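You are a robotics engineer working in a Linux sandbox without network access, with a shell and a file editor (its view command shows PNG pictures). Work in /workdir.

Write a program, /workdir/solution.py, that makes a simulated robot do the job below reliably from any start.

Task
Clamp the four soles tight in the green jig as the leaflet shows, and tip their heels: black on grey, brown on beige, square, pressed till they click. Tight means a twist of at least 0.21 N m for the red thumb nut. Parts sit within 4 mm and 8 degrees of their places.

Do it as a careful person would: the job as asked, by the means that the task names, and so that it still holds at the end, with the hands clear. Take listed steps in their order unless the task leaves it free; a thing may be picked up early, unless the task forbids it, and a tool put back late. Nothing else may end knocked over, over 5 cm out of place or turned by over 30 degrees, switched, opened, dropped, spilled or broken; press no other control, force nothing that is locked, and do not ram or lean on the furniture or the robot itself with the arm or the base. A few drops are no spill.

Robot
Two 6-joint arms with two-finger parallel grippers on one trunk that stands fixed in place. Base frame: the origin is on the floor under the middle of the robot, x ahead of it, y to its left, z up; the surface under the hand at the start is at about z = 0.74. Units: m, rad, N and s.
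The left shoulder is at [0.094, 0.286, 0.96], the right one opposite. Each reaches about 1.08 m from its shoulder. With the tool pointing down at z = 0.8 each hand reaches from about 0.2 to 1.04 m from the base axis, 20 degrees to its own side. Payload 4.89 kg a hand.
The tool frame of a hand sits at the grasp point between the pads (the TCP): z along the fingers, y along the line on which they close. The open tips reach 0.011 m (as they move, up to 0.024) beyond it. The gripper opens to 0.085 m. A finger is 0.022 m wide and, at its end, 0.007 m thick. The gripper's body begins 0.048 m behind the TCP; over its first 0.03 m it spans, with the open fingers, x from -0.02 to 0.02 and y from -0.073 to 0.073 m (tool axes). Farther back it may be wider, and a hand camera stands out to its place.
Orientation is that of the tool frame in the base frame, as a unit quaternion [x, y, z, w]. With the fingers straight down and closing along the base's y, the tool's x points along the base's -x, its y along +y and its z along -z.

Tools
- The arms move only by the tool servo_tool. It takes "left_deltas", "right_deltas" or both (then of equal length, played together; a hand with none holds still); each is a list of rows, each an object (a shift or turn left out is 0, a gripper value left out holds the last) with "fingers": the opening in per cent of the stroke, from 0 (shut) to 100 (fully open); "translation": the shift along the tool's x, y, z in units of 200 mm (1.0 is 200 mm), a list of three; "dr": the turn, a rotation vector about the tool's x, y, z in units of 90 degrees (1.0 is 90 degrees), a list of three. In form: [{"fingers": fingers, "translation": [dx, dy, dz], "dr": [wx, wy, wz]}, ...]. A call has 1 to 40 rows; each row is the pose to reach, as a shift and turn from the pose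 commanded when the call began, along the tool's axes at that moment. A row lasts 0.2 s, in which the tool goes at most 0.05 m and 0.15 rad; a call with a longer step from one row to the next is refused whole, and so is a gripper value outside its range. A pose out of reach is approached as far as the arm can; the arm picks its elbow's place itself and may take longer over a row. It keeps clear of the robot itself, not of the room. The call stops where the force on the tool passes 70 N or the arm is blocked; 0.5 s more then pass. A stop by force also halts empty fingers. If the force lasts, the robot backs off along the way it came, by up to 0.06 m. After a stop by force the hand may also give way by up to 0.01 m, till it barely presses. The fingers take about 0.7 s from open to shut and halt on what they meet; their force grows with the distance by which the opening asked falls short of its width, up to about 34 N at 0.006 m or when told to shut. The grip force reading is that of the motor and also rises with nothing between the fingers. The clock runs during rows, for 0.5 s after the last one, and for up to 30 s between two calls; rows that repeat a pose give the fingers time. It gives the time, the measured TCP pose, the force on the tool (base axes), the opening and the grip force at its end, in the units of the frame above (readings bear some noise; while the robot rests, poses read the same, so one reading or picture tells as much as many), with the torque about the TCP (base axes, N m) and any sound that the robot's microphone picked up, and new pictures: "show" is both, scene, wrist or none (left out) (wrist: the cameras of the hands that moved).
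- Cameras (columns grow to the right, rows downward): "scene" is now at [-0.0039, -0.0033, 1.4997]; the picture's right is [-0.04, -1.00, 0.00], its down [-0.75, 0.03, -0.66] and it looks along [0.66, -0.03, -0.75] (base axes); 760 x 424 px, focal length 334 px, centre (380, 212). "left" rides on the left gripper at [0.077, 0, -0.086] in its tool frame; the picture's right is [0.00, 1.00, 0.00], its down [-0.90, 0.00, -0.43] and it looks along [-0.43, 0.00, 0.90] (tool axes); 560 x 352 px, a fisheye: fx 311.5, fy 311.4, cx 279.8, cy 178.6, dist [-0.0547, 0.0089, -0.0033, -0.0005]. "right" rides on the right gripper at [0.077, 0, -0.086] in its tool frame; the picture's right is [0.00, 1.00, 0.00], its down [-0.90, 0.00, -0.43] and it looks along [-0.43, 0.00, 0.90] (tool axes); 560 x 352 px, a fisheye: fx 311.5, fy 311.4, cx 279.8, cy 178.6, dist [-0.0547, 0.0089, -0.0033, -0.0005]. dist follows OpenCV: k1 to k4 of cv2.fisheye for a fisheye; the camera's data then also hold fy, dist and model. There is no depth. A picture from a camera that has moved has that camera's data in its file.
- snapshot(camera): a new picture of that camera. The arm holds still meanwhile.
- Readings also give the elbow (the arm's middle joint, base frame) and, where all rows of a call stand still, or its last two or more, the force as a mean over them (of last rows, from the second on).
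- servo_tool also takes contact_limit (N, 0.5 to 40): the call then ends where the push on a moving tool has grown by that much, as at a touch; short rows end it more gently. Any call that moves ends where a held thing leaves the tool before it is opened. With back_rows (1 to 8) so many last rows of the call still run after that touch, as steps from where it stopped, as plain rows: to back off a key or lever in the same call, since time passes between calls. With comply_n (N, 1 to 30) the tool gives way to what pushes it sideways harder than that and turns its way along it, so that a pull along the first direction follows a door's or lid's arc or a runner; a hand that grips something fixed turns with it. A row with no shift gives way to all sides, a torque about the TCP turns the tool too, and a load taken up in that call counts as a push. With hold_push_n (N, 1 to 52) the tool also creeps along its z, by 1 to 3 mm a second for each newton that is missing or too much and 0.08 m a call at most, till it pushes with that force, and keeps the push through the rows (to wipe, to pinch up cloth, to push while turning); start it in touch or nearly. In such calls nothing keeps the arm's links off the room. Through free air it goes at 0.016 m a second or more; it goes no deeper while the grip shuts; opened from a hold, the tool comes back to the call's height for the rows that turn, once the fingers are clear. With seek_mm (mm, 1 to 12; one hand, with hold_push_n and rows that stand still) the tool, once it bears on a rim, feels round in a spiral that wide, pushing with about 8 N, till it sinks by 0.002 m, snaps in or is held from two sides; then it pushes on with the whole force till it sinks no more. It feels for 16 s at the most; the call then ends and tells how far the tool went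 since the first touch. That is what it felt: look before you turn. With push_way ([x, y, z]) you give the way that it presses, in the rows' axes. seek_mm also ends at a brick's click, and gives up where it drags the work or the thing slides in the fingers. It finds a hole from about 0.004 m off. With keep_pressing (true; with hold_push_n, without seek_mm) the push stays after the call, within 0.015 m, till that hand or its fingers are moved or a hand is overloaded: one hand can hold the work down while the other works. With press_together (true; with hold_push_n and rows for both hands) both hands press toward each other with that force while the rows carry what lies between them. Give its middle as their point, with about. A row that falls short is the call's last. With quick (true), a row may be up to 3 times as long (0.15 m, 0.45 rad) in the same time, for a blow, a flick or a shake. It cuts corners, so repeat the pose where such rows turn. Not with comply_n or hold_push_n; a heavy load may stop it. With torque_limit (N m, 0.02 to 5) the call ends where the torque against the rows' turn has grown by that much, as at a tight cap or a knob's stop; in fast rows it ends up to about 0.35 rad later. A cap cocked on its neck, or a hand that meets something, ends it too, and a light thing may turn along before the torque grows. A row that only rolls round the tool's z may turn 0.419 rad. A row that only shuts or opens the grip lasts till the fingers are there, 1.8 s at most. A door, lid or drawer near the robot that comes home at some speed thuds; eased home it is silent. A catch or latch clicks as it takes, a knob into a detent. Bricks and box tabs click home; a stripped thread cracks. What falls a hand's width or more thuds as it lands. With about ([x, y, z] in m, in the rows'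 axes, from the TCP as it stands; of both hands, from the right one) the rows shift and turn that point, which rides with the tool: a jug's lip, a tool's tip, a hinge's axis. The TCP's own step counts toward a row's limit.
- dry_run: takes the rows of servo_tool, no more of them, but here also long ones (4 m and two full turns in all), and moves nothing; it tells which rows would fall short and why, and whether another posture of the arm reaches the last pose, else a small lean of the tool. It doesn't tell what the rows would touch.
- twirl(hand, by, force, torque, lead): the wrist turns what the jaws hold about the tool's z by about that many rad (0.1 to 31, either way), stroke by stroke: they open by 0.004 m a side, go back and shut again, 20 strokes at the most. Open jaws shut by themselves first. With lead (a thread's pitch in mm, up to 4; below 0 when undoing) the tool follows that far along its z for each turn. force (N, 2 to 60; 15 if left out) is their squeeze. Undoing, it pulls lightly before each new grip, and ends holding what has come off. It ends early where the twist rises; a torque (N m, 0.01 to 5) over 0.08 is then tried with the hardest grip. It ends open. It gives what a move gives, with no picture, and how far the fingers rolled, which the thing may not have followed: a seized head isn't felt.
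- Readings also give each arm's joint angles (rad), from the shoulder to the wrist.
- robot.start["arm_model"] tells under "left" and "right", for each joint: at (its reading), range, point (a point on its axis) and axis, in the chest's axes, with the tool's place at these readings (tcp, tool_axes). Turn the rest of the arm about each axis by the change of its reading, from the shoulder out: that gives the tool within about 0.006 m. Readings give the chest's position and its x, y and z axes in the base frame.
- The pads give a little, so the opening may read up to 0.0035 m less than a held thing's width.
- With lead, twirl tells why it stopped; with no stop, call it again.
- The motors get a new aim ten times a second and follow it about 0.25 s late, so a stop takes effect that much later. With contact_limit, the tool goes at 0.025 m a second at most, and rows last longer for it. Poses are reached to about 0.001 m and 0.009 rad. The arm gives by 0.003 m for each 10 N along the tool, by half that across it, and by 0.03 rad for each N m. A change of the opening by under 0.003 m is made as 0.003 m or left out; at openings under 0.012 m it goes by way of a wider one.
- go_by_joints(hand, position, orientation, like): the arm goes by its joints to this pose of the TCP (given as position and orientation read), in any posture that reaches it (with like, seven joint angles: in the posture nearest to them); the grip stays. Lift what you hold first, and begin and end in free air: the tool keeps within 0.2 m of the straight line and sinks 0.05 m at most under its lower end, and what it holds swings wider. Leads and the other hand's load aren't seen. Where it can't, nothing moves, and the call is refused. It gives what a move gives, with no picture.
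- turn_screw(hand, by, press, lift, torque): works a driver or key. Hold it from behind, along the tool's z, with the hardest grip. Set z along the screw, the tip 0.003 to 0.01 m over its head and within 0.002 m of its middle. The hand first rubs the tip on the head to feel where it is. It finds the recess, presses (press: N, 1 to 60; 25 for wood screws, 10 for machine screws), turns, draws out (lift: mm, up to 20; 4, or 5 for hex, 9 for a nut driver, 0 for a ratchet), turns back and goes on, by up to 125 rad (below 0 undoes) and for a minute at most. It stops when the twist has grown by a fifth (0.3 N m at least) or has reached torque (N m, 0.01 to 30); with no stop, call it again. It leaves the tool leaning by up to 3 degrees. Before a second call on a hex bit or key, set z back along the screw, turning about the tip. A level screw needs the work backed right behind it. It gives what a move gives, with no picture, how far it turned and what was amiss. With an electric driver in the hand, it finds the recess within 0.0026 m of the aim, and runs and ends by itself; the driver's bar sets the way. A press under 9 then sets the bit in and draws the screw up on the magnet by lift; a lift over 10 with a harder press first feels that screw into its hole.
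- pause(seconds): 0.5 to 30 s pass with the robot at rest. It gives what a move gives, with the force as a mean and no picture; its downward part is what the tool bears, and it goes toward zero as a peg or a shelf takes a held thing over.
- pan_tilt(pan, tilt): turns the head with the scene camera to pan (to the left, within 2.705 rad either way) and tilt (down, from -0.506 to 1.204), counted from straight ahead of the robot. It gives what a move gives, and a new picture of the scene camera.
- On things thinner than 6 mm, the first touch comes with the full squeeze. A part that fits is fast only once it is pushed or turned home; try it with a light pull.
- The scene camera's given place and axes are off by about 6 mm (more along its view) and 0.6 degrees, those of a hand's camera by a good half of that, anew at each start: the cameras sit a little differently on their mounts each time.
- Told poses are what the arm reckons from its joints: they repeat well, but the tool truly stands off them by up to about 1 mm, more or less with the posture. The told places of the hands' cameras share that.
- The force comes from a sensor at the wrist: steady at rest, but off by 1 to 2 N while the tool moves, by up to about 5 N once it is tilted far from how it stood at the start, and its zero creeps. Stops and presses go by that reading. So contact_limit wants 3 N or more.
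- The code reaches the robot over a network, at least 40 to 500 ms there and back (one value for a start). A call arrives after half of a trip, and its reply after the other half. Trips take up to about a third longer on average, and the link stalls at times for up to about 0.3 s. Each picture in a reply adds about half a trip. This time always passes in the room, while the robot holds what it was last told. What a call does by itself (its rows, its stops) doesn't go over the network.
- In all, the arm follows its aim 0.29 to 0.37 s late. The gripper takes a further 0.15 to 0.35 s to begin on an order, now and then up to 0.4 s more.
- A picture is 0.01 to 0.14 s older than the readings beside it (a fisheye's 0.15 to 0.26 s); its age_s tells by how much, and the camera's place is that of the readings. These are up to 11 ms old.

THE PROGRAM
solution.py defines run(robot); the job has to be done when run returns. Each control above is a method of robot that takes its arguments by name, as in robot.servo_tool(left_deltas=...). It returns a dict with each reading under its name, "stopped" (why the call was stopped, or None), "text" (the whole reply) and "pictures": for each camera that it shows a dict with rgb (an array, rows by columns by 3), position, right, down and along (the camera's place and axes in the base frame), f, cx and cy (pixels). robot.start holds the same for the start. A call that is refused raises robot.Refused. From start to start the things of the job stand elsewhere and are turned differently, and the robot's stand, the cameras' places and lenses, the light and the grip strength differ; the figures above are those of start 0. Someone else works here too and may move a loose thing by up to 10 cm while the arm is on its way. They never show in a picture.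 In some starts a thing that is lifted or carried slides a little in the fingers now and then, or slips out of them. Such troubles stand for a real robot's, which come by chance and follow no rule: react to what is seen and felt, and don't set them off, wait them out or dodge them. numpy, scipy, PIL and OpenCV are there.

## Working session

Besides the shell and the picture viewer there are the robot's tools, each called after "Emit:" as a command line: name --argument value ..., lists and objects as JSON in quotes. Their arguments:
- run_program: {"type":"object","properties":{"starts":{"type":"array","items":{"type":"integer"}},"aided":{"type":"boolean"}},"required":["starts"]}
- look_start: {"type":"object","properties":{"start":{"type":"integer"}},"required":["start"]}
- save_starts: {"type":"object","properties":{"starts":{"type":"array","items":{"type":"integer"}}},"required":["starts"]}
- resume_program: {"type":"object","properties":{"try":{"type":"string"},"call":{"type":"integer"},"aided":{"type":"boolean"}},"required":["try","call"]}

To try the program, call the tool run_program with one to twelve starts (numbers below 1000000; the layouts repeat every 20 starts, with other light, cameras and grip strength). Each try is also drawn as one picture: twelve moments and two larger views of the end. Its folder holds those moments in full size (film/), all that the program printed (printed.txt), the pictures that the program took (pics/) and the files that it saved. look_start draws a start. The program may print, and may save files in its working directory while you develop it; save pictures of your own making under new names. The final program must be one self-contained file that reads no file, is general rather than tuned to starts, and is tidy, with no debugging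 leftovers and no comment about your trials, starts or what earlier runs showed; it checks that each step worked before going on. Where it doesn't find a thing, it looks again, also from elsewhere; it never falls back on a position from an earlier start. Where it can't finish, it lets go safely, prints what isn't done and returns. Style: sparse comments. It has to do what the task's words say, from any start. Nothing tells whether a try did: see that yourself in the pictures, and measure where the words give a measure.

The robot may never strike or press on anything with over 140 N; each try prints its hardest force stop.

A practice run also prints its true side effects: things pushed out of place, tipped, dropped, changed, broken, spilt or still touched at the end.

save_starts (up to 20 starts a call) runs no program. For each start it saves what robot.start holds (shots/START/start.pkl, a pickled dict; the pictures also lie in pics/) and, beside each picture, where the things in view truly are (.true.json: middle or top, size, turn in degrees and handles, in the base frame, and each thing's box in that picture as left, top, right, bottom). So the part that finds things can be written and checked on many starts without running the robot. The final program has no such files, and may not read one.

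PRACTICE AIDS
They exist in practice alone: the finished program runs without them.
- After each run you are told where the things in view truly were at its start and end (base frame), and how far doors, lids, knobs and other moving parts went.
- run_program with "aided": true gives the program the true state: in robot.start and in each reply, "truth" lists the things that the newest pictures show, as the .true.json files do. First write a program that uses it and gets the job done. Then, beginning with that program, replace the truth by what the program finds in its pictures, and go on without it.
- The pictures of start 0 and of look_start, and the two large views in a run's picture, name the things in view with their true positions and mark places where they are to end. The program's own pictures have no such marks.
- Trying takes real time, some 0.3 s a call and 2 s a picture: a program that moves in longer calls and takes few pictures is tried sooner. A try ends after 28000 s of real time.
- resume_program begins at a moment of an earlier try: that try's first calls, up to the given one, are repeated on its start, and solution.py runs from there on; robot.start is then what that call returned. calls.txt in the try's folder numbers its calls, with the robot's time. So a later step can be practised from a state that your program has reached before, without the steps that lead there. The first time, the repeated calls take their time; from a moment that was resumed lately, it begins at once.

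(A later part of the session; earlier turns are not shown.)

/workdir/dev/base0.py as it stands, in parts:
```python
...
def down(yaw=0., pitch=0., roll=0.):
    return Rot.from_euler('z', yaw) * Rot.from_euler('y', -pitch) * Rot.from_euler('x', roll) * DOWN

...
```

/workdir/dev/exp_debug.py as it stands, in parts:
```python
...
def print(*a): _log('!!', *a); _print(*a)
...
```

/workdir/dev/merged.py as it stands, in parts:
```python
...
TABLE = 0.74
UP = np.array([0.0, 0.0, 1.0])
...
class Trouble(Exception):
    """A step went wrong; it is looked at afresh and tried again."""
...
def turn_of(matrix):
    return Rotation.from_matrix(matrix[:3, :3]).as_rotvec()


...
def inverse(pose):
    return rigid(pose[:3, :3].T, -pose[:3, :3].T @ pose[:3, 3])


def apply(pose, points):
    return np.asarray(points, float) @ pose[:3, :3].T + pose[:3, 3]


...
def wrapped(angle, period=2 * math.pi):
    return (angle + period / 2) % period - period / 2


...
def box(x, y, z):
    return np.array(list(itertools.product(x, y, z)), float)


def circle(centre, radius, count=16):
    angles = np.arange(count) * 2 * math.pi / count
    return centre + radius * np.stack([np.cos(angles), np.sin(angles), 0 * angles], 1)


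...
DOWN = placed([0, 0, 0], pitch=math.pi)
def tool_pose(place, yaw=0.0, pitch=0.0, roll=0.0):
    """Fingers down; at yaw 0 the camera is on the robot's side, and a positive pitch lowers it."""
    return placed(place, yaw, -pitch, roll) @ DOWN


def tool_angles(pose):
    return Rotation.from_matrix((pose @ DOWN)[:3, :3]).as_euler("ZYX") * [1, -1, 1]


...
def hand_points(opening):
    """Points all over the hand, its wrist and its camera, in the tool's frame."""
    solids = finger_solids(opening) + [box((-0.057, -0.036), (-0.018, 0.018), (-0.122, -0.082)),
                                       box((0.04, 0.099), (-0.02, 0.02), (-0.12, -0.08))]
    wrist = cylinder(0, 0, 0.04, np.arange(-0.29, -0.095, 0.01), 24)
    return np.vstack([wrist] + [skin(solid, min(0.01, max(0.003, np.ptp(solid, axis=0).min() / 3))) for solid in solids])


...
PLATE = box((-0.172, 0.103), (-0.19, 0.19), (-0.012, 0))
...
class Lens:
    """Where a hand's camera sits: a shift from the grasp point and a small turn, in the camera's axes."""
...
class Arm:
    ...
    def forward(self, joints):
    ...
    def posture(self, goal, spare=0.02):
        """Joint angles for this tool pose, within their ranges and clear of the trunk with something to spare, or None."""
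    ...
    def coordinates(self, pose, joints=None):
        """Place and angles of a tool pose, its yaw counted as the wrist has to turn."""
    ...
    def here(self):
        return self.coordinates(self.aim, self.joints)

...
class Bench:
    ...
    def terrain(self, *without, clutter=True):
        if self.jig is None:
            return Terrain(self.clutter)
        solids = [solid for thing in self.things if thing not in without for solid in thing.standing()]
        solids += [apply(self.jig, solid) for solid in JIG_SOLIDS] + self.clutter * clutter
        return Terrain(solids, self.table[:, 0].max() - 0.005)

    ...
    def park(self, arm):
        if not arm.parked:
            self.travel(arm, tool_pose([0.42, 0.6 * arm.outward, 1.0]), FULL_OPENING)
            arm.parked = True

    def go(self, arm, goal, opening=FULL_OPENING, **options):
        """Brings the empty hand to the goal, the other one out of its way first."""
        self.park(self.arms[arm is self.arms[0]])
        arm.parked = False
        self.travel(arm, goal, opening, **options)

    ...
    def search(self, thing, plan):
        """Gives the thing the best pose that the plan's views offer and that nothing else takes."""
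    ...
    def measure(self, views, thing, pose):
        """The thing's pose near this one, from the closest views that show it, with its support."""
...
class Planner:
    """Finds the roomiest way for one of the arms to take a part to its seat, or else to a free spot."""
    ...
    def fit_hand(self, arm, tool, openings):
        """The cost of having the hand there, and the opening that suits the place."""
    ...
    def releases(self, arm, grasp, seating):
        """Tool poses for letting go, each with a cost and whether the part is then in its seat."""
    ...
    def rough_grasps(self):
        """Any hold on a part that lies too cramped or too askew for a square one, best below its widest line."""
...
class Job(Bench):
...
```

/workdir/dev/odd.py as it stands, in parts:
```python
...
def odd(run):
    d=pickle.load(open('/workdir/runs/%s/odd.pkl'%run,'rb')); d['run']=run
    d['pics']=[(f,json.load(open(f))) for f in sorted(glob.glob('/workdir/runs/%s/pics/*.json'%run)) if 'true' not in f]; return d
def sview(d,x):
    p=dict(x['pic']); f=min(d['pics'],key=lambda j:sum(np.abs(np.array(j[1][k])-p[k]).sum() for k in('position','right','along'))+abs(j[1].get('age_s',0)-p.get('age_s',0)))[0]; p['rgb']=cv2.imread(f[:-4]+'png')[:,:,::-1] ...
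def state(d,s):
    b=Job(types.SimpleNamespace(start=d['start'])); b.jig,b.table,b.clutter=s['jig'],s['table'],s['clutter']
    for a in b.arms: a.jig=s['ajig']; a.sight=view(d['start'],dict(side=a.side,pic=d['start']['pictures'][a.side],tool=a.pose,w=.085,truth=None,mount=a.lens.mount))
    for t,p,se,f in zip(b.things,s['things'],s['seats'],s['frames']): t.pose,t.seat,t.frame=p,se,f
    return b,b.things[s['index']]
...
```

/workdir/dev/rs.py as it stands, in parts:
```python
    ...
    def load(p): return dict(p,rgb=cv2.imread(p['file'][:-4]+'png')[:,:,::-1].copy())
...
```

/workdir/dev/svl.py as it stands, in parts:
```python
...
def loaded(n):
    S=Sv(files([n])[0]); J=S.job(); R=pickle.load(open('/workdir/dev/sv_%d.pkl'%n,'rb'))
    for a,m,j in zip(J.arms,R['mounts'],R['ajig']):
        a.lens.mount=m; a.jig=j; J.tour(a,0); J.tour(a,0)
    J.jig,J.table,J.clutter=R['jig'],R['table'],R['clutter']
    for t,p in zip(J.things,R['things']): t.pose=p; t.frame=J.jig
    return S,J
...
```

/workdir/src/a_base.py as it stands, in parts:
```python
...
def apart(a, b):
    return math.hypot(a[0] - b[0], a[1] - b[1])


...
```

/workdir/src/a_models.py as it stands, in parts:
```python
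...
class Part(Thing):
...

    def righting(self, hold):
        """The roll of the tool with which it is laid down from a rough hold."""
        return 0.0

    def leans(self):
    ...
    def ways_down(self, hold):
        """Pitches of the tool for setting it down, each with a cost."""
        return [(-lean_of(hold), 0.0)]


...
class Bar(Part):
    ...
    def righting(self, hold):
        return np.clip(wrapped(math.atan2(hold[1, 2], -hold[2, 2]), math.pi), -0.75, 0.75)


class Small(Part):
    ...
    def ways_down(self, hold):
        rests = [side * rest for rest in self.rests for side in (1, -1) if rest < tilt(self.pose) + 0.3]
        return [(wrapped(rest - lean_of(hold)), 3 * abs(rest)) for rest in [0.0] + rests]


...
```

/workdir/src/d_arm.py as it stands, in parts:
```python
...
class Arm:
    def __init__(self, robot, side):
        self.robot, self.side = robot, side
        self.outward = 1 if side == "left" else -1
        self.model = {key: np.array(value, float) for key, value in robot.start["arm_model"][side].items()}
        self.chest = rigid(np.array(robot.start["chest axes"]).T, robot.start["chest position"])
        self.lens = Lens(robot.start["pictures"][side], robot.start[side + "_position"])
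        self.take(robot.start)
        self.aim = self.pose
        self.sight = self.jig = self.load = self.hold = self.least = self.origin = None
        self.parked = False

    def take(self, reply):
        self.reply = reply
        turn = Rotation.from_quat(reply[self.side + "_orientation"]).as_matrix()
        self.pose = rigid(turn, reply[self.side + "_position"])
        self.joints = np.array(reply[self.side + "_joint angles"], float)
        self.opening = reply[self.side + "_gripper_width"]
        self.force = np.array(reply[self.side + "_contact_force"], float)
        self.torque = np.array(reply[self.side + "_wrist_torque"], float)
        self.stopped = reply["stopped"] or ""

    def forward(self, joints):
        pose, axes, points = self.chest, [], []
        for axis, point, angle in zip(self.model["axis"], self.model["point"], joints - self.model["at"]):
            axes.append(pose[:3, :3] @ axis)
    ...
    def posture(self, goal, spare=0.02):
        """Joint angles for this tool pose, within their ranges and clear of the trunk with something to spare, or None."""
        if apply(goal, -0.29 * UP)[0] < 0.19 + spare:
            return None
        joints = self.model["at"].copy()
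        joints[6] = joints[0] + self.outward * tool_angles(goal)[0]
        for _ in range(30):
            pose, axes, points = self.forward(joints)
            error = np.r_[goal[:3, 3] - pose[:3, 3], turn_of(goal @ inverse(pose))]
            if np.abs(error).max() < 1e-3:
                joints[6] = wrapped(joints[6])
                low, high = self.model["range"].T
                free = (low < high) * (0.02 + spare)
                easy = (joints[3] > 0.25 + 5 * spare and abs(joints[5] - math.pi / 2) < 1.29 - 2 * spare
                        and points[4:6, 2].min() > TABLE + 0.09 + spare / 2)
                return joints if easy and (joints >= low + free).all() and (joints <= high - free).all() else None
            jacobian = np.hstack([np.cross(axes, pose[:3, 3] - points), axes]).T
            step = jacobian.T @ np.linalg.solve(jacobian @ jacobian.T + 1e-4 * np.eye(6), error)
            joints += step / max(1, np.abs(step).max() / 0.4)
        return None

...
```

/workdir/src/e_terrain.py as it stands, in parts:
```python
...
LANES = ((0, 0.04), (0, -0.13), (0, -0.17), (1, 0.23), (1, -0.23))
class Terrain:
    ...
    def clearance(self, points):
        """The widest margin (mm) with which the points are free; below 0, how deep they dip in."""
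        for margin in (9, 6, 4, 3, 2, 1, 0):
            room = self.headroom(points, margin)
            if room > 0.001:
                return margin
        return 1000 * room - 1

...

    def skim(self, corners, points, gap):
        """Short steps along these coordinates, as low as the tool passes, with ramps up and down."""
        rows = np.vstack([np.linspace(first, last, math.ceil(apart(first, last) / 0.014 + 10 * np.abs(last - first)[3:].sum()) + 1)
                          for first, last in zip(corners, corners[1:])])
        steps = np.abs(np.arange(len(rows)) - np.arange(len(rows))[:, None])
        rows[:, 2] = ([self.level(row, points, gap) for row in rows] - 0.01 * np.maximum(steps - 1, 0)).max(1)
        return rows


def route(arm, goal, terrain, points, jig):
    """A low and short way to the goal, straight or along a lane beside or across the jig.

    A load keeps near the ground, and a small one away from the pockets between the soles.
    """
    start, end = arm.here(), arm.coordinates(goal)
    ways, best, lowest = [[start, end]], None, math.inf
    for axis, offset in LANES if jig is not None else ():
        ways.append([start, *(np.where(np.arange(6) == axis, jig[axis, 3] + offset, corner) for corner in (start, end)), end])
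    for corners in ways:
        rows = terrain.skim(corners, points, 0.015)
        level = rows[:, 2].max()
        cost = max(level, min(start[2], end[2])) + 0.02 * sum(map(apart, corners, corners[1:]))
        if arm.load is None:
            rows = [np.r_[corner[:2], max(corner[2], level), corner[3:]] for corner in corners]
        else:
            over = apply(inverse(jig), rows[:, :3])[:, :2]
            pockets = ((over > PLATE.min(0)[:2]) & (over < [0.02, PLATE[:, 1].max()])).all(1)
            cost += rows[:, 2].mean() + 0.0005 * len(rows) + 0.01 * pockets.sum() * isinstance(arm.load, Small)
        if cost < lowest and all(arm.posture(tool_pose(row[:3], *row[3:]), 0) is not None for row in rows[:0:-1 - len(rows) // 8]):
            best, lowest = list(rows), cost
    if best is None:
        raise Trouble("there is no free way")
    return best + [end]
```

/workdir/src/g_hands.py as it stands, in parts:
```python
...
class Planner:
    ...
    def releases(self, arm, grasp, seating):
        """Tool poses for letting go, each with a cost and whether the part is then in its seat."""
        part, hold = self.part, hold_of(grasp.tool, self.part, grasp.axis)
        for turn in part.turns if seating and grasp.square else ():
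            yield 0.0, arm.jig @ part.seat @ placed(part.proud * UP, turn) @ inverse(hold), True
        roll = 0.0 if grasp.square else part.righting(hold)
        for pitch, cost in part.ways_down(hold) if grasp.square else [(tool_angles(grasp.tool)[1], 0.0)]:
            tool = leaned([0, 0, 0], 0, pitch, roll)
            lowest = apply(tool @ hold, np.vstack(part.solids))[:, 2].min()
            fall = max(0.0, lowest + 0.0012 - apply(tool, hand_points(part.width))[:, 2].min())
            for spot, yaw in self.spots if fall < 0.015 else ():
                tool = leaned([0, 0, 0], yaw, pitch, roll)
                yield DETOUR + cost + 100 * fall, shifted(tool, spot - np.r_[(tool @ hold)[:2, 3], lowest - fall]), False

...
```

```bash
cd /workdir && cat dev/build.sh && cat > dev/exp_dry.py <<'EOF'

import pickle
def run(robot):
    job = Job(robot)
    job.clutter = [box((0, 2), (-2, 2), (TABLE, TABLE + 0.12))]
    L, R = job.arms
    job.park(R)
    job.go(L, tool_pose([0.6, 0.2, 1.0]))
    rng = np.random.default_rng(1)
    out = []
    while len(out) < 900:
        far = rng.random() < 0.2
        c = np.array([rng.uniform(0.6, 0.95) if far else rng.uniform(0.25, 0.52), rng.uniform(-0.45, 0.6), rng.uniform(0.76, 0.93), rng.uniform(-math.pi, math.pi), rng.choice([0, rng.uniform(-1.1, 0.5), rng.uniform(-1.1, 0.5)]), 0])
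        goal = tool_pose(c[:3], *c[3:])
        j = L.posture(goal, 0)
        if j is None: continue
        w = apply(goal, -0.29 * UP)
        if far and j[3] > 0.6 or not far and w[0] > 0.4: continue
        c = L.coordinates(goal)
        h = L.here()
        mid = np.r_[0.6, 0.2, 0.95, c[3], 0, 0]
        cs = [*np.linspace(h, mid, 4)[1:], *np.linspace(mid, c, 7)[1:]]
        rows = []
        for r in cs:
            ch = inverse(L.aim) @ tool_pose(r[:3], *r[3:])
            rows.append({"translation": (ch[:3, 3] / 0.2).tolist(), "dr": (turn_of(ch) / (math.pi / 2)).tolist()})
        try:
            t = robot.dry_run(left_deltas=rows)["text"]
        except robot.Refused as e:
            t = "REFUSED " + str(e)
        out.append((c, j, L.forward(j)[2], w, t))
    pickle.dump(out, open("dry.pkl", "wb"))
    for o in out[:6]: print(o[0].round(2), o[-1][:400])
EOF
dev/build.sh exp_dry.py
```

```text
#!/bin/bash
cd /workdir; cat src/*.py > solution.py; for f in "$@"; do cat dev/$f >> solution.py; done; python3 -m py_compile solution.py
```

Emit:
run_program --starts '[0]' --aided true

```text
start 0: the program ran to its end; ended at 140 s after 902 calls; force stops 0; side effects: none; picture: runs/041_start0/film.png
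truly, at the start (base frame, m): left grey sandal sole middle [0.618, 0.263, 0.763], turned -178.0 degrees; right grey sandal sole middle [0.618, -0.263, 0.763], turned 179.0 degrees; left beige sandal sole middle [0.618, 0.369, 0.763], turned 179.0 degrees; right beige sandal sole middle [0.561, -0.402, 0.763], turned 180.0 degrees; clamp bar middle [0.792, 0.123, 0.747], turned 90.0 degrees; red thumb nut middle [0.814, 0.35, 0.749], turned -23.0 degrees; red thumb nut middle [0.628, 0.453, 0.749], turned 167.0 degrees; black peg tip middle [0.806, -0.231, 0.748], turned 64.0 degrees; black peg tip middle [0.862, -0.427, 0.748], turned -114.0 degrees; brown peg tip middle [0.904, -0.268, 0.748], turned -102.0 degrees; brown peg tip middle [0.571, -0.046, 0.76], turned 11.0 degrees; tip holder middle [0.832, -0.319, 0.753], turned -86.0 degrees; water coupling middle [0.645, 0.525, 0.772], turned 90.0 degrees; seat core middle [0.55, 0.525, 0.748], turned -90.0 degrees; copper sprue bush middle [0.7, 0.525, 0.762], turned -90.0 degrees; cavity block middle [0.55, 0.602, 0.766], turned -90.0 degrees
truly, at the end (base frame, m): left grey sandal sole middle [0.618, 0.263, 0.763], turned -178.0 degrees; right grey sandal sole middle [0.618, -0.263, 0.763], turned 179.0 degrees; left beige sandal sole middle [0.618, 0.369, 0.763], turned 179.0 degrees; right beige sandal sole middle [0.561, -0.402, 0.763], turned 180.0 degrees; clamp bar middle [0.792, 0.123, 0.747], turned 90.0 degrees; red thumb nut middle [0.814, 0.35, 0.749], turned -23.0 degrees; red thumb nut middle [0.628, 0.453, 0.749], turned 167.0 degrees; black peg tip middle [0.806, -0.231, 0.748], turned 64.0 degrees; black peg tip middle [0.862, -0.427, 0.748], turned -114.0 degrees; brown peg tip middle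 [0.571, -0.046, 0.76], turned 11.0 degrees; water coupling middle [0.645, 0.525, 0.772], turned 90.0 degrees; tipping leaflet middle [0.924, 0.009, 0.873], turned -89.0 degrees; copper sprue bush middle [0.7, 0.525, 0.762], turned -90.0 degrees; seat core middle [0.55, 0.525, 0.748], turned -90.0 degrees; guide pillar middle [0.765, 0.525, 0.792], turned -90.0 degrees; drilled holder middle [0.705, 0.525, 0.753], turned -90.0 degrees
[ 0.26  0.34  0.85 -1.07  0.16  0.  ] left hand would fall short: row 9 (row 9: the arm would meet the robot's body; short by 0.032 m and 0.017 rad; no clear posture reaches the last pose from here; it does with the tool turned by [0.07, 0.244, -0.035] rad about the base axes)
[ 0.29 -0.03  0.79 -1.49  0.1   0.  ] every row is in reach
[ 0.3  -0.36  0.91 -4.01  0.    0.  ] left hand would fall short: row 7, 8, 9 (row 7: joint 6 at its end (1 is at the shoulder); short by 0.037 m and 0.017 rad; another posture of the arm reaches the last pose)
[ 0.3  -0.03  0.76 -1.49 -0.43 -0.  ] every row is in reach
[ 0.33 -0.12  0.86 -3.32  0.    0.  ] left hand would fall short: row 3, 4, 5, 6, 7, 8, 9 (row 3: joint 6 at its end (1 is at the shoulder); short by 0.001 m and 0.052 rad; another posture of the arm reaches the last pose)
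[ 0.36 -0.14  0.9  -2.36 -0.8   0.  ] left hand would fall short: row 9 (row 9: the arm would meet the other arm; short by 0.007 m and 0.017 rad; no clear posture reaches the last pose from here; it does with the tool turned by [0.122, 0.122, 0.192] rad about the base axes)
```

```bash
cd /workdir && cat > /tmp/a.py <<'EOF'
import pickle,re,numpy as np,collections,cv2
o=pickle.load(open('/workdir/runs/041_start0/dry.pkl','rb'))
def kind(t):
    if 'every row' in t: return 'ok'
    rows=re.search(r'row ([\d, ]+)',t).group(1)
    if '9' not in rows: return 'mid'
    for k in ("robot's body","other arm","joint 6","joint 3","joint 5","joint 4","joint 2","joint 1"):
        if k in t: return k
    return t[:90]
K=[kind(x[-1]) for x in o]; print(collections.Counter(K))
col={'ok':(0,160,0),"robot's body":(0,0,255),'other arm':(255,0,255),'joint 3':(255,0,0)}
ims=[]
for f,name in((lambda x:x[3],'w .29'),(lambda x:x[2][4],'j4'),(lambda x:x[2][5],'j5')):
    im=np.full((400,1000,3),255,np.uint8)
    for gx in np.arange(0,.6,.1): cv2.line(im,(0,int(400-gx*650)),(1000,int(400-gx*650)),(200,200,200))
    for gy in np.arange(-.6,.8,.1): cv2.line(im,(int(550-gy*650),0),(int(550-gy*650),400),(200,200,200) if abs(gy)>.01 else (0,0,0))
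    for x,k in zip(o,K):
        if k in col: p=f(x); cv2.circle(im,(int(550-p[1]*650),int(400-p[0]*650)),3,col[k],-1)
    cv2.putText(im,name,(5,20),0,.6,(0,0,0)); ims.append(im)
cv2.imwrite('/workdir/v/m.png',np.vstack(ims))
np.set_printoptions(precision=3,suppress=True,linewidth=200)
for x,k in zip(o,K):
    if k not in('ok',"robot's body",'other arm','mid','joint 6'): print(k,x[0],x[1],x[-1][27:120])
print([ (x[1][6].round(2)) for x,k in zip(o,K) if k=='joint 6'][:40])
print(sorted([ abs(x[1][6]).round(2) for x,k in zip(o,K) if k=='ok'])[-10:], sorted([ x[1][3].round(2) for x,k in zip(o,K) if k=='ok'])[:10])
EOF
python3 /tmp/a.py | head -50
```

```text
Counter({'ok': 715, 'joint 6': 98, 'other arm': 48, "robot's body": 28, 'mid': 11})
[np.float64(-2.9), np.float64(-2.44), np.float64(-2.39), np.float64(2.66), np.float64(-2.17), np.float64(-3.03), np.float64(-2.54), np.float64(2.58), np.float64(-2.98), np.float64(-2.29), np.float64(2.0), np.float64(-2.89), np.float64(-2.07), np.float64(-2.91), np.float64(-2.8), np.float64(-3.03), np.float64(2.44), np.float64(-2.82), np.float64(-2.94), np.float64(-2.69), np.float64(-2.96), np.float64(-2.23), np.float64(-2.29), np.float64(2.7), np.float64(-3.01), np.float64(2.94), np.float64(2.21), np.float64(2.68), np.float64(-2.97), np.float64(-2.86), np.float64(-2.55), np.float64(-2.58), np.float64(-2.83), np.float64(2.7), np.float64(-2.92), np.float64(-2.14), np.float64(-2.16), np.float64(-2.8), np.float64(-2.95), np.float64(-2.87)]
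[np.float64(3.0), np.float64(3.0), np.float64(3.0), np.float64(3.0), np.float64(3.01), np.float64(3.01), np.float64(3.02), np.float64(3.02), np.float64(3.03), np.float64(3.03)] [np.float64(0.26), np.float64(0.26), np.float64(0.26), np.float64(0.28), np.float64(0.29), np.float64(0.3), np.float64(0.32), np.float64(0.34), np.float64(0.36), np.float64(0.37)]
```

View /workdir/v/m.png

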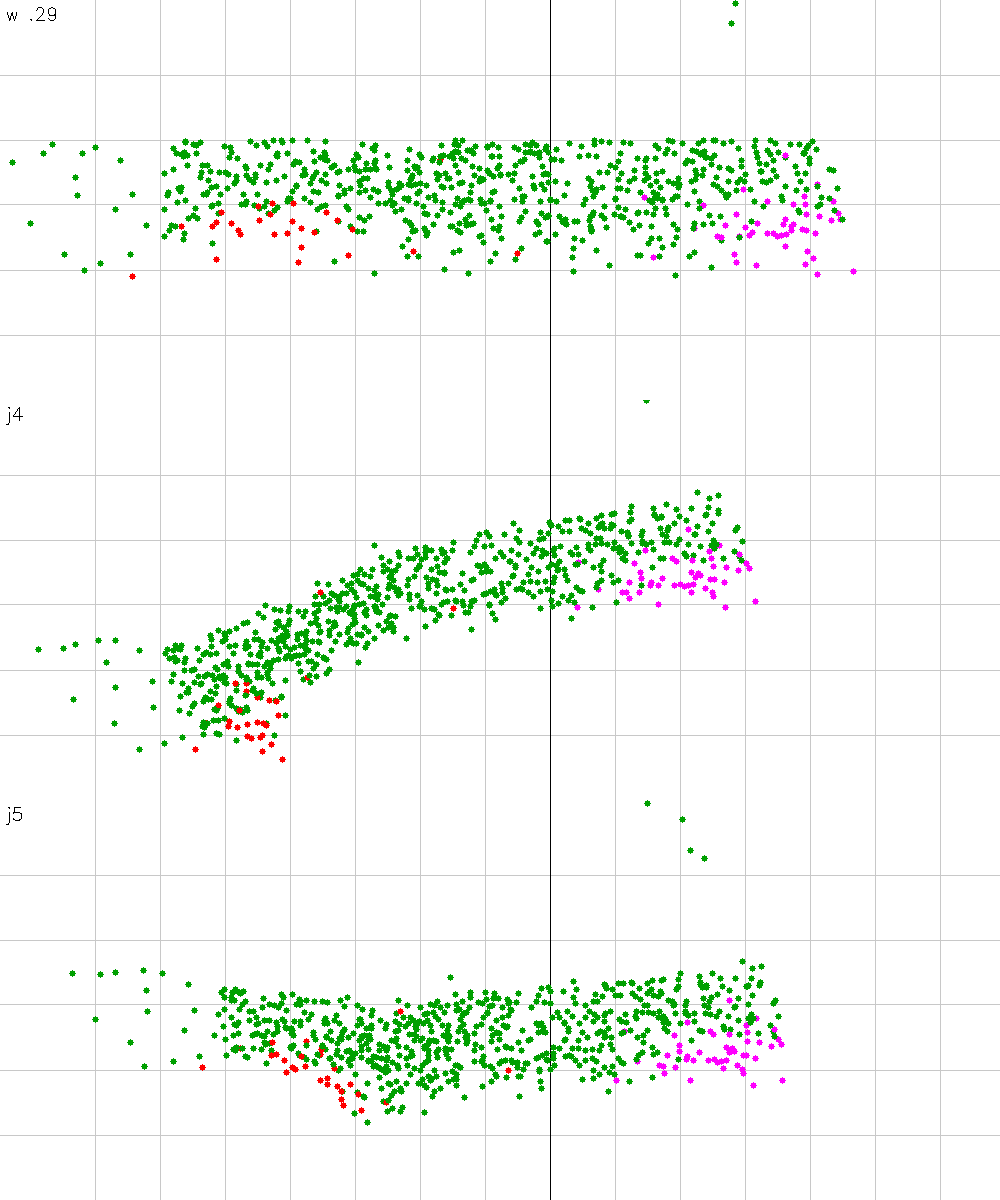

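```bash
cd /workdir && cat >> /tmp/a.py <<'EOF'
import sys; sys.path.insert(0,'/workdir')
exec(''.join(open('/workdir/src/'+f).read() for f in('a_base.py',)))
S=pickle.load(open('/workdir/shots/0/start.pkl','rb')); print(np.array(S['arm_model']['left']['point']), np.array(S['arm_model']['left']['axis']))
print('-----')
good=np.array([k=='ok' for k in K]); 
for lab,sg in(("robot's body",1),('other arm',-1)):
    bad=np.array([k==lab for k in K]); use=good|bad
    res=[]
    for by in np.arange(.3,.52,.02):
      for name,loc in (('w29',[[0,0,-.29]]),('w29+cam',[[0,0,-.29],[.09,0,-.1]]),('w20',[[0,0,-.2]]),('w29+cam.06',[[0,0,-.29],[.06,0,-.1]]),('w29+tcp',[[0,0,-.29],[0,0,0]])):
        d=np.array([min(apart(p,(.06,sg*by)) for p in apply(tool_pose(x[0][:3],*x[0][3:]),loc)) for x in o])
        for r in np.arange(.16,.4,.01):
            miss=(bad&(d>r)).sum(); lost=(good&(d<=r)).sum(); res.append((3*miss+lost,miss,lost,name,round(by,2),round(r,2)))
    print(lab,bad.sum()); seen=set()
    for r in sorted(res):
        if r[3] not in seen: seen.add(r[3]); print('  ',r)
EOF
python3 /tmp/a.py | sed -n '4,$p'
```

```text
[[0.06  0.42  0.   ]
 [0.094 0.286 0.   ]
 [0.094 0.286 0.   ]
 [0.051 0.41  0.425]
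 [0.427 0.507 0.374]
 [0.459 0.384 0.374]
 [0.555 0.409 0.274]] [[ 0.     0.    -1.   ]
 [-0.249  0.968  0.   ]
 [ 0.     0.     0.   ]
 [-0.249  0.968  0.   ]
 [ 0.249 -0.968  0.   ]
 [ 0.968  0.249 -0.001]
 [ 0.001  0.     1.   ]]
-----
robot's body 28
   (np.int64(37), np.int64(3), np.int64(28), 'w29', np.float64(0.44), np.float64(0.25))
   (np.int64(38), np.int64(9), np.int64(11), 'w20', np.float64(0.42), np.float64(0.24))
   (np.int64(48), np.int64(11), np.int64(15), 'w29+tcp', np.float64(0.46), np.float64(0.23))
   (np.int64(52), np.int64(11), np.int64(19), 'w29+cam.06', np.float64(0.48), np.float64(0.22))
   (np.int64(56), np.int64(10), np.int64(26), 'w29+cam', np.float64(0.48), np.float64(0.22))
other arm 48
   (np.int64(26), np.int64(3), np.int64(17), 'w29+cam.06', np.float64(0.46), np.float64(0.26))
   (np.int64(28), np.int64(4), np.int64(16), 'w20', np.float64(0.38), np.float64(0.26))
   (np.int64(29), np.int64(1), np.int64(26), 'w29+tcp', np.float64(0.4), np.float64(0.26))
   (np.int64(33), np.int64(2), np.int64(27), 'w29+cam', np.float64(0.42), np.float64(0.25))
   (np.int64(39), np.int64(8), np.int64(15), 'w29', np.float64(0.42), np.float64(0.26))
```

```bash
cd /workdir && cp -r src bak/src_041 && python3 - <<'EOF'
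import sys; sys.path.insert(0,'/workdir/dev'); from ed import *
sub('d_arm.py','''        self.lens = Lens(robot.start["pictures"][side], robot.start[side + "_position"])
''','''        self.bases = [apply(self.chest, model["point"][0]) for model in map(robot.start["arm_model"].get, ("left", "right"))]
        self.lens = Lens(robot.start["pictures"][side], robot.start[side + "_position"])
''')
sub('d_arm.py','''        self.parked = False

''','''        self.parked, self.barred = False, []

''')
sub('d_arm.py','''        self.stopped = reply["stopped"] or ""
''','''        self.stopped = reply["stopped"] or ""
        if "out of reach" in reply["text"]:
            self.stopped += "out of reach"
            self.barred.append(self.pose)
''')
sub('d_arm.py','''        """Joint angles for this tool pose, within their ranges and clear of the trunk with something to spare, or None."""
        if apply(goal, -0.29 * UP)[0] < 0.19 + spare:
            return None
''','''        """Joint angles for this tool pose, within their ranges and clear of the robot with something to spare, or None."""
        wrist = apply(goal, -0.29 * UP)
        if (wrist[0] < 0.19 + spare / 2 or min(apart(wrist, base) for base in self.bases) < 0.22 + 2 * spare
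                or any(np.abs((goal - pose) * [1, 1, 1, 6]).max() < 10 * spare for pose in self.barred)):
            return None
''')
sub('e_terrain.py','''        if arm.load is None:
            rows = [np.r_[corner[:2], max(corner[2], level), corner[3:]] for corner in corners]
        else:
''','''        if arm.load is None:
            rows[:, 2] = level
        else:
''')
sub('e_terrain.py','''        if cost < lowest and all(arm.posture(tool_pose(row[:3], *row[3:]), 0) is not None for row in rows[:0:-1 - len(rows) // 8]):
            best, lowest = list(rows), cost
''','''        for pose in (tool_pose(row[:3], *row[3:]) for row in rows[:1:-2]):
            if cost < lowest and arm.posture(pose) is None:
                cost += 0.02 if arm.posture(pose, 0) is not None else 1
        if cost < lowest:
            best, lowest = [np.r_[corner[:2], max(corner[2], level), corner[3:]] for corner in corners] if arm.load is None else list(rows), cost
''')
EOF
grep -n "def route" -A32 src/e_terrain.py; python3 - <<'EOF'
import pickle
S=pickle.load(open('/workdir/shots/0/start.pkl','rb')); print(S.keys(), S['arm_model'].keys(), repr(S.get('text'))[:200], S.get('stopped'))
EOF
```

```text
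57:def route(arm, goal, terrain, points, jig):
58-    """A low and short way to the goal, straight or along a lane beside or across the jig.
59-
60-    A load keeps near the ground, and a small one away from the pockets between the soles.
61-    """
62-    start, end = arm.here(), arm.coordinates(goal)
63-    ways, best, lowest = [[start, end]], None, math.inf
64-    for axis, offset in LANES if jig is not None else ():
65-        ways.append([start, *(np.where(np.arange(6) == axis, jig[axis, 3] + offset, corner) for corner in (start, end)), end])
66-    for corners in ways:
67-        rows = terrain.skim(corners, points, 0.015)
68-        level = rows[:, 2].max()
69-        cost = max(level, min(start[2], end[2])) + 0.02 * sum(map(apart, corners, corners[1:]))
70-        if arm.load is None:
71-            rows[:, 2] = level
72-        else:
73-            over = apply(inverse(jig), rows[:, :3])[:, :2]
74-            pockets = ((over > PLATE.min(0)[:2]) & (over < [0.02, PLATE[:, 1].max()])).all(1)
75-            cost += rows[:, 2].mean() + 0.0005 * len(rows) + 0.01 * pockets.sum() * isinstance(arm.load, Small)
76-        for pose in (tool_pose(row[:3], *row[3:]) for row in rows[:1:-2]):
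77-            if cost < lowest and arm.posture(pose) is None:
78-                cost += 0.02 if arm.posture(pose, 0) is not None else 1
79-        if cost < lowest:
80-            best, lowest = [np.r_[corner[:2], max(corner[2], level), corner[3:]] for corner in corners] if arm.load is None else list(rows), cost
81-    if best is None:
82-        raise Trouble("there is no free way")
83-    return best + [end]
dict_keys(['stopped', 'text', 't', 'left_position', 'left_orientation', 'left_contact_force', 'left_wrist_torque', 'left_gripper_width', 'left_grasp_force', 'left_joint angles', 'left_elbow', 'right_position', 'right_orientation', 'right_contact_force', 'right_wrist_torque', 'right_gripper_width', 'right_grasp_force', 'right_joint angles', 'right_elbow', 'chest position', 'chest axes', 'head pan, tilt', 'pictures', 'arm_model']) dict_keys(['left', 'right']) 't: 0.0\nleft_position: [0.5555, 0.4093, 1.092]\nleft_orientation: [0.0, 1.0, 0.0, 0.0]\nleft_contact_force: [0.0, 0.0, 0.0]\nleft_wrist_torque: [0.0, 0.0, 0.0]\nleft_gripper_width: 0.0853\nleft_grasp None
```

```bash
cd /workdir && python3 - <<'EOF'
import sys; sys.path.insert(0,'/workdir/dev'); from ed import *
s=open('/workdir/src/e_terrain.py').read()
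i=s.index('    def skim(')
s=s[:i]+'''    def skim(self, rows, points, gap):
        """These coordinates, as low as the tool passes, with ramps up and down."""
        distance = np.abs(np.arange(len(rows)) - np.arange(len(rows))[:, None])
        heights = ([self.level(row, points, gap) for row in rows] - 0.01 * np.maximum(distance - 1, 0)).max(1)
        return np.column_stack([rows[:, :2], heights, rows[:, 3:]])


def short_steps(corners):
    return np.vstack([np.linspace(first, last, math.ceil(apart(first, last) / 0.014 + 10 * np.abs(last - first)[3:].sum()) + 1)
                      for first, last in zip(corners, corners[1:])])


def route(arm, goal, terrain, points, jig):
    """A low and short way to the goal, straight or along a lane beside or across the jig, best well within reach.

    A load keeps near the ground, and a small one away from the pockets between the soles.
    """
    start, end = arm.here(), arm.coordinates(goal)
    ways, best, lowest = [[start, end]], None, math.inf
    for axis, offset in LANES if jig is not None else ():
        ways.append([start, *(np.where(np.arange(6) == axis, jig[axis, 3] + offset, corner) for corner in (start, end)), end])
    for corners in ways:
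        way = rows = terrain.skim(short_steps(corners), points, 0.015)
        level = rows[:, 2].max()
        cost = max(level, min(start[2], end[2])) + 0.02 * sum(map(apart, corners, corners[1:]))
        if arm.load is None:
            way = [np.r_[corner[:2], max(corner[2], level), corner[3:]] for corner in corners]
            rows = short_steps(way)
        else:
            over = apply(inverse(jig), rows[:, :3])[:, :2]
            pockets = ((over > PLATE.min(0)[:2]) & (over < [0.02, PLATE[:, 1].max()])).all(1)
            cost += rows[:, 2].mean() + 0.0005 * len(rows) + 0.01 * pockets.sum() * isinstance(arm.load, Small)
        for pose in (tool_pose(row[:3], *row[3:]) for row in rows[:3:-2]):
            if cost < lowest and arm.posture(pose) is None:
                cost += math.inf if arm.posture(pose, 0) is None else 0.02
        if cost < lowest:
            best, lowest = list(way), cost
    if best is None:
        raise Trouble("there is no free way")
    return best + [end]
'''
open('/workdir/src/e_terrain.py','w').write(s)
EOF
dev/build.sh; cat dev/svl.py | head -30; cat > /tmp/b.py <<'EOF'
import sys,time; sys.path.insert(0,'/workdir/dev')
from odd import *
np.set_printoptions(precision=3,suppress=True,linewidth=200)
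d=odd('037_start525')
for call in (8,134):
    s=min(d['shots'],key=lambda s:abs(s['views'][-1]['call']-call)); b,th=state(d,s)
    th.pose,q=b.measure([sview(d,x) for x in s['views']],th,s['prior']); print(th.name,q,th.place,tool_angles(th.pose@DOWN))
    P=Planner(b,th); print('spots',[(sp.round(3).tolist(),round(y,2)) for sp,y in P.spots]); t=time.time(); m=P.best(True); print(m and (m.grasp.tool[:3,3],tool_angles(m.grasp.tool),m.release[:3,3],tool_angles(m.release)),time.time()-t)
    n=0
    for c,g in sorted(P.rough_grasps(),key=lambda o:o[0]):
        for arm in b.arms:
            f=P.fit_hand(arm,g.tool,g.openings)
            if f[1] is None: continue
            n+=1
            if n>4: continue
            print(' grasp',arm.side,round(c,2),f,tool_angles(g.tool))
            for more,rel,_ in P.releases(arm,g,False):
                print('    rel',round(more,2),rel[:3,3],tool_angles(rel),P.terrain.clearance(apply(rel,hand_points(g.openings[0]))),arm.posture(rel) is not None,P.fit_hand(arm,rel,g.openings))
    print(n,'grasps fit')
EOF
export OMP_NUM_THREADS=1 OPENBLAS_NUM_THREADS=1; cd dev; python3 /tmp/b.py
```

```text
from sv import *
def loaded(n):
    S=Sv(files([n])[0]); J=S.job(); R=pickle.load(open('/workdir/dev/sv_%d.pkl'%n,'rb'))
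    for a,m,j in zip(J.arms,R['mounts'],R['ajig']):
        a.lens.mount=m; a.jig=j; J.tour(a,0); J.tour(a,0)
    J.jig,J.table,J.clutter=R['jig'],R['table'],R['clutter']
    for t,p in zip(J.things,R['things']): t.pose=p; t.frame=J.jig
    return S,J
if __name__=='__main__':
    S,J=loaded(414); print(J.table)
    ims=[]
    for p in [t.place for t in J.tips[:2]]+[x[0][:3,3] for x in S.truths(J.tips[0])]:
        vs=sorted([v for v in S.views if v.shows(p[None])[0]>.5],key=lambda v:np.linalg.norm(v.eye-p))[:4]
        print(p,len(vs)); row=[raw(v,p) for v in vs]; ims+=row+[row[0]*0]*(4-len(row))
    sheet(ims,4)
    plan=Plan(S.views,J.table.min(0)-.04,J.table.max(0)+.04,.002)
    for pose,score in plan.matches(J.tips[0].marks,[0],J.tips[0].levels,.2):
        Q,q=J.measure(S.views,J.tips[0],pose); print(pose[:3,3],'%.2f %.2f'%(score,q),Q[:3,3],tilt(Q))
clamp bar 0.9218239000948572 [0.641 0.103 0.78 ] [ 1.571 -0.002 -0.787]
spots [([0.407, 0.05, 0.74], np.float64(1.57)), ([0.407, 0.05, 0.74], np.float64(-1.57)), ([0.407, -0.05, 0.74], np.float64(1.57)), ([0.407, -0.05, 0.74], np.float64(-1.57))]
(array([0.641, 0.101, 0.799]), array([-1.571, -0.3  ,  0.   ]), array([0.394, 0.052, 0.773]), array([ 1.363, -0.218, -0.773])) 3.0376741886138916
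 grasp left 0.12 (1.2, np.float64(0.032)) [1.571 0.    0.   ]
 grasp right 0.12 (1.2, np.float64(0.032)) [1.571 0.    0.   ]
 grasp left 0.12 (0.03, np.float64(0.032)) [ 1.571  0.3   -0.   ]
 grasp right 0.12 (0.03, np.float64(0.032)) [ 1.571  0.3   -0.   ]
240 grasps fit
clamp bar 0.8640151316285302 [0.645 0.108 0.777] [1.577 0.001 1.744]
spots [([0.407, 0.05, 0.74], np.float64(1.57)), ([0.407, 0.05, 0.74], np.float64(-1.57)), ([0.407, -0.05, 0.74], np.float64(1.57)), ([0.407, -0.05, 0.74], np.float64(-1.57))]
(array([0.645, 0.107, 0.8  ]), array([-1.564, -0.3  ,  0.   ]), array([0.391, 0.051, 0.773]), array([ 1.363, -0.218, -0.773])) 2.3093979358673096
 grasp left 2.12 (7.808677501480229, np.float64(0.023)) [1.577 0.    0.   ]
    rel 4.94 [0.416 0.05  0.772] [1.571 0.    0.75 ] -7.069160827327336 True (inf, None)
    rel 4.94 [0.398 0.05  0.772] [-1.571  0.     0.75 ] 9 True (0.0, np.float64(0.023))
    rel 4.94 [ 0.416 -0.05   0.772] [1.571 0.    0.75 ] -6.695022472072209 True (inf, None)
    rel 4.94 [ 0.398 -0.05   0.772] [-1.571  0.     0.75 ] 9 True (0.0, np.float64(0.023))
 grasp right 2.12 (7.808677501480229, np.float64(0.023)) [1.577 0.    0.   ]
    rel 4.94 [0.416 0.05  0.772] [1.571 0.    0.75 ] -7.069160827327336 True (inf, None)
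    rel 4.94 [0.398 0.05  0.772] [-1.571  0.     0.75 ] 9 True (0.0, np.float64(0.023))
    rel 4.94 [ 0.416 -0.05   0.772] [1.571 0.    0.75 ] -6.695022472072209 True (inf, None)
    rel 4.94 [ 0.398 -0.05   0.772] [-1.571  0.     0.75 ] 9 True (0.0, np.float64(0.023))
 grasp left 2.12 (0.03, np.float64(0.023)) [1.577 0.3   0.   ]
    rel 4.94 [0.417 0.047 0.773] [1.363 0.218 0.773] -7.30324003092142 True (inf, None)
    rel 4.94 [0.397 0.053 0.773] [-1.779  0.218  0.773] 9 True (0.0, np.float64(0.023))
    rel 4.94 [ 0.417 -0.053  0.773] [1.363 0.218 0.773] -6.064186292700668 True (inf, None)
    rel 4.94 [ 0.397 -0.047  0.773] [-1.779  0.218  0.773] 9 True (0.0, np.float64(0.023))
 grasp right 2.12 (0.03, np.float64(0.023)) [1.577 0.3   0.   ]
    rel 4.94 [0.417 0.047 0.773] [1.363 0.218 0.773] -7.30324003092142 True (inf, None)
    rel 4.94 [0.397 0.053 0.773] [-1.779  0.218  0.773] 9 True (0.0, np.float64(0.023))
    rel 4.94 [ 0.417 -0.053  0.773] [1.363 0.218 0.773] -6.064186292700668 True (inf, None)
    rel 4.94 [ 0.397 -0.047  0.773] [-1.779  0.218  0.773] 9 True (0.0, np.float64(0.023))
232 grasps fit
```

```bash
cd /workdir && python3 - <<'EOF'
import sys; sys.path.insert(0,'/workdir/dev'); from ed import *
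sub('a_models.py','''    def righting(self, hold):
        """The roll of the tool with which it is laid down from a rough hold."""
        return 0.0
''','''    def rightings(self, hold):
        """Rolls of the tool for laying it down from a rough hold, each with a cost."""
        return [(0.0, 0.0)]
''')
sub('a_models.py','''    def righting(self, hold):
        return np.clip(wrapped(math.atan2(hold[1, 2], -hold[2, 2]), math.pi), -0.75, 0.75)
''','''    def rightings(self, hold):
        roll = wrapped(math.atan2(hold[1, 2], -hold[2, 2]), math.pi)
        return [(np.clip(roll, -most, most), cost) for most, cost in ((0.75, 0.0), (0.62, 1.0), (0.0, 5.0))]
''')
sub('g_hands.py','''        roll = 0.0 if grasp.square else part.righting(hold)
        for pitch, cost in part.ways_down(hold) if grasp.square else [(tool_angles(grasp.tool)[1], 0.0)]:
''','''        if grasp.square:
            leans = [(pitch, 0.0, cost) for pitch, cost in part.ways_down(hold)]
        else:
            leans = [(tool_angles(grasp.tool)[1], roll, cost) for roll, cost in part.rightings(hold)]
        for pitch, roll, cost in leans:
''')
EOF
dev/build.sh; (cd dev; OMP_NUM_THREADS=1 python3 /tmp/b.py | grep -v -E "rel|grasp" ); cat dev/exp_ch.py dev/exp_slip.py; cat dev/sum.sh; dev/build.sh exp_debug.py exp_ch.py exp_slip.py
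```

```text
clamp bar 0.9218239000948572 [0.641 0.103 0.78 ] [ 1.571 -0.002 -0.787]
spots [([0.407, 0.05, 0.74], np.float64(1.57)), ([0.407, 0.05, 0.74], np.float64(-1.57)), ([0.407, -0.05, 0.74], np.float64(1.57)), ([0.407, -0.05, 0.74], np.float64(-1.57))]
(array([0.641, 0.103, 0.797]), array([-1.571,  0.   ,  0.   ]), array([0.407, 0.05 , 0.77 ]), array([-1.571,  0.   ,  0.   ])) 5.2294158935546875
clamp bar 0.8640151316285302 [0.645 0.108 0.777] [1.577 0.001 1.744]
spots [([0.407, 0.05, 0.74], np.float64(1.57)), ([0.407, 0.05, 0.74], np.float64(-1.57)), ([0.407, -0.05, 0.74], np.float64(1.57)), ([0.407, -0.05, 0.74], np.float64(-1.57))]
(array([0.645, 0.108, 0.798]), array([-1.564,  0.   ,  0.   ]), array([0.419, 0.05 , 0.772]), array([-1.571,  0.   , -0.62 ])) 1.6657605171203613

_CHANCE = dict(Sole=0, Bar=0, Nut=.9, Tip=.7); _HIGH = .5

_SLIPS = dict(left=None)
_carry = Job.carry
def _slippy(self, arm, goal):
    part = arm.load
    if _SLIPS['left'] is None:
        _SLIPS['rng'] = np.random.default_rng(int(abs(self.robot.start['left_position'][0]) * 1e4 + self.robot.start['pictures']['left']['f'] * 100))
        _SLIPS['left'] = [p for p in self.parts for k in range(3) if _SLIPS['rng'].random() < _CHANCE[type(p).__name__] - k]
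    if part not in _SLIPS['left'] or not part.over_seat(goal @ arm.hold): return _carry(self, arm, goal)
    _SLIPS['left'].remove(part)
    follow = arm.follow
    def cut(corners, **k):
        if k.get("step") != .02: return follow(corners, **k)
        del arm.follow
        path = [arm.here()] + list(corners)
        run = np.r_[0, np.cumsum([np.linalg.norm((b - a)[:3]) + 1e-9 for a, b in zip(path, path[1:])])]
        weight = (np.array(path)[:, 2] - min(p[2] for p in path) + .004) ** _HIGH
        at = run[_SLIPS['rng'].choice(len(run), p=weight / weight.sum())]
        get = lambda s: np.array([np.interp(s, run, col) for col in np.array(path).T])
        follow([c for c, r in zip(path[1:], run[1:]) if r < at] + [get(at)], step=.02, rest=0)
        _log('INJECT', part.name, (arm.pose @ arm.hold)[:3, 3])
        follow([get(min(at + .02, run[-1]))], step=.007, opening=min(.085, part.width + (.045 if isinstance(part, Sole) else .012)))
        arm.shift(.015 * UP); arm.grip(0)
        return False
    arm.follow = cut
    return _carry(self, arm, goal)
Job.carry = _slippy
#!/bin/bash
for d in /workdir/runs/$1_start*; do echo "== $(basename $d)"; grep -h "!!\|INJECT\|DRAG\|ROUGH\|passed its limit\|END" $d/log.txt | sed -e 's/Trying to //; s/  */ /g; s/\[ /[/g; s/ \]/]/g' | grep -v "slipped out" | cut -c1-${2:-130}; done
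```

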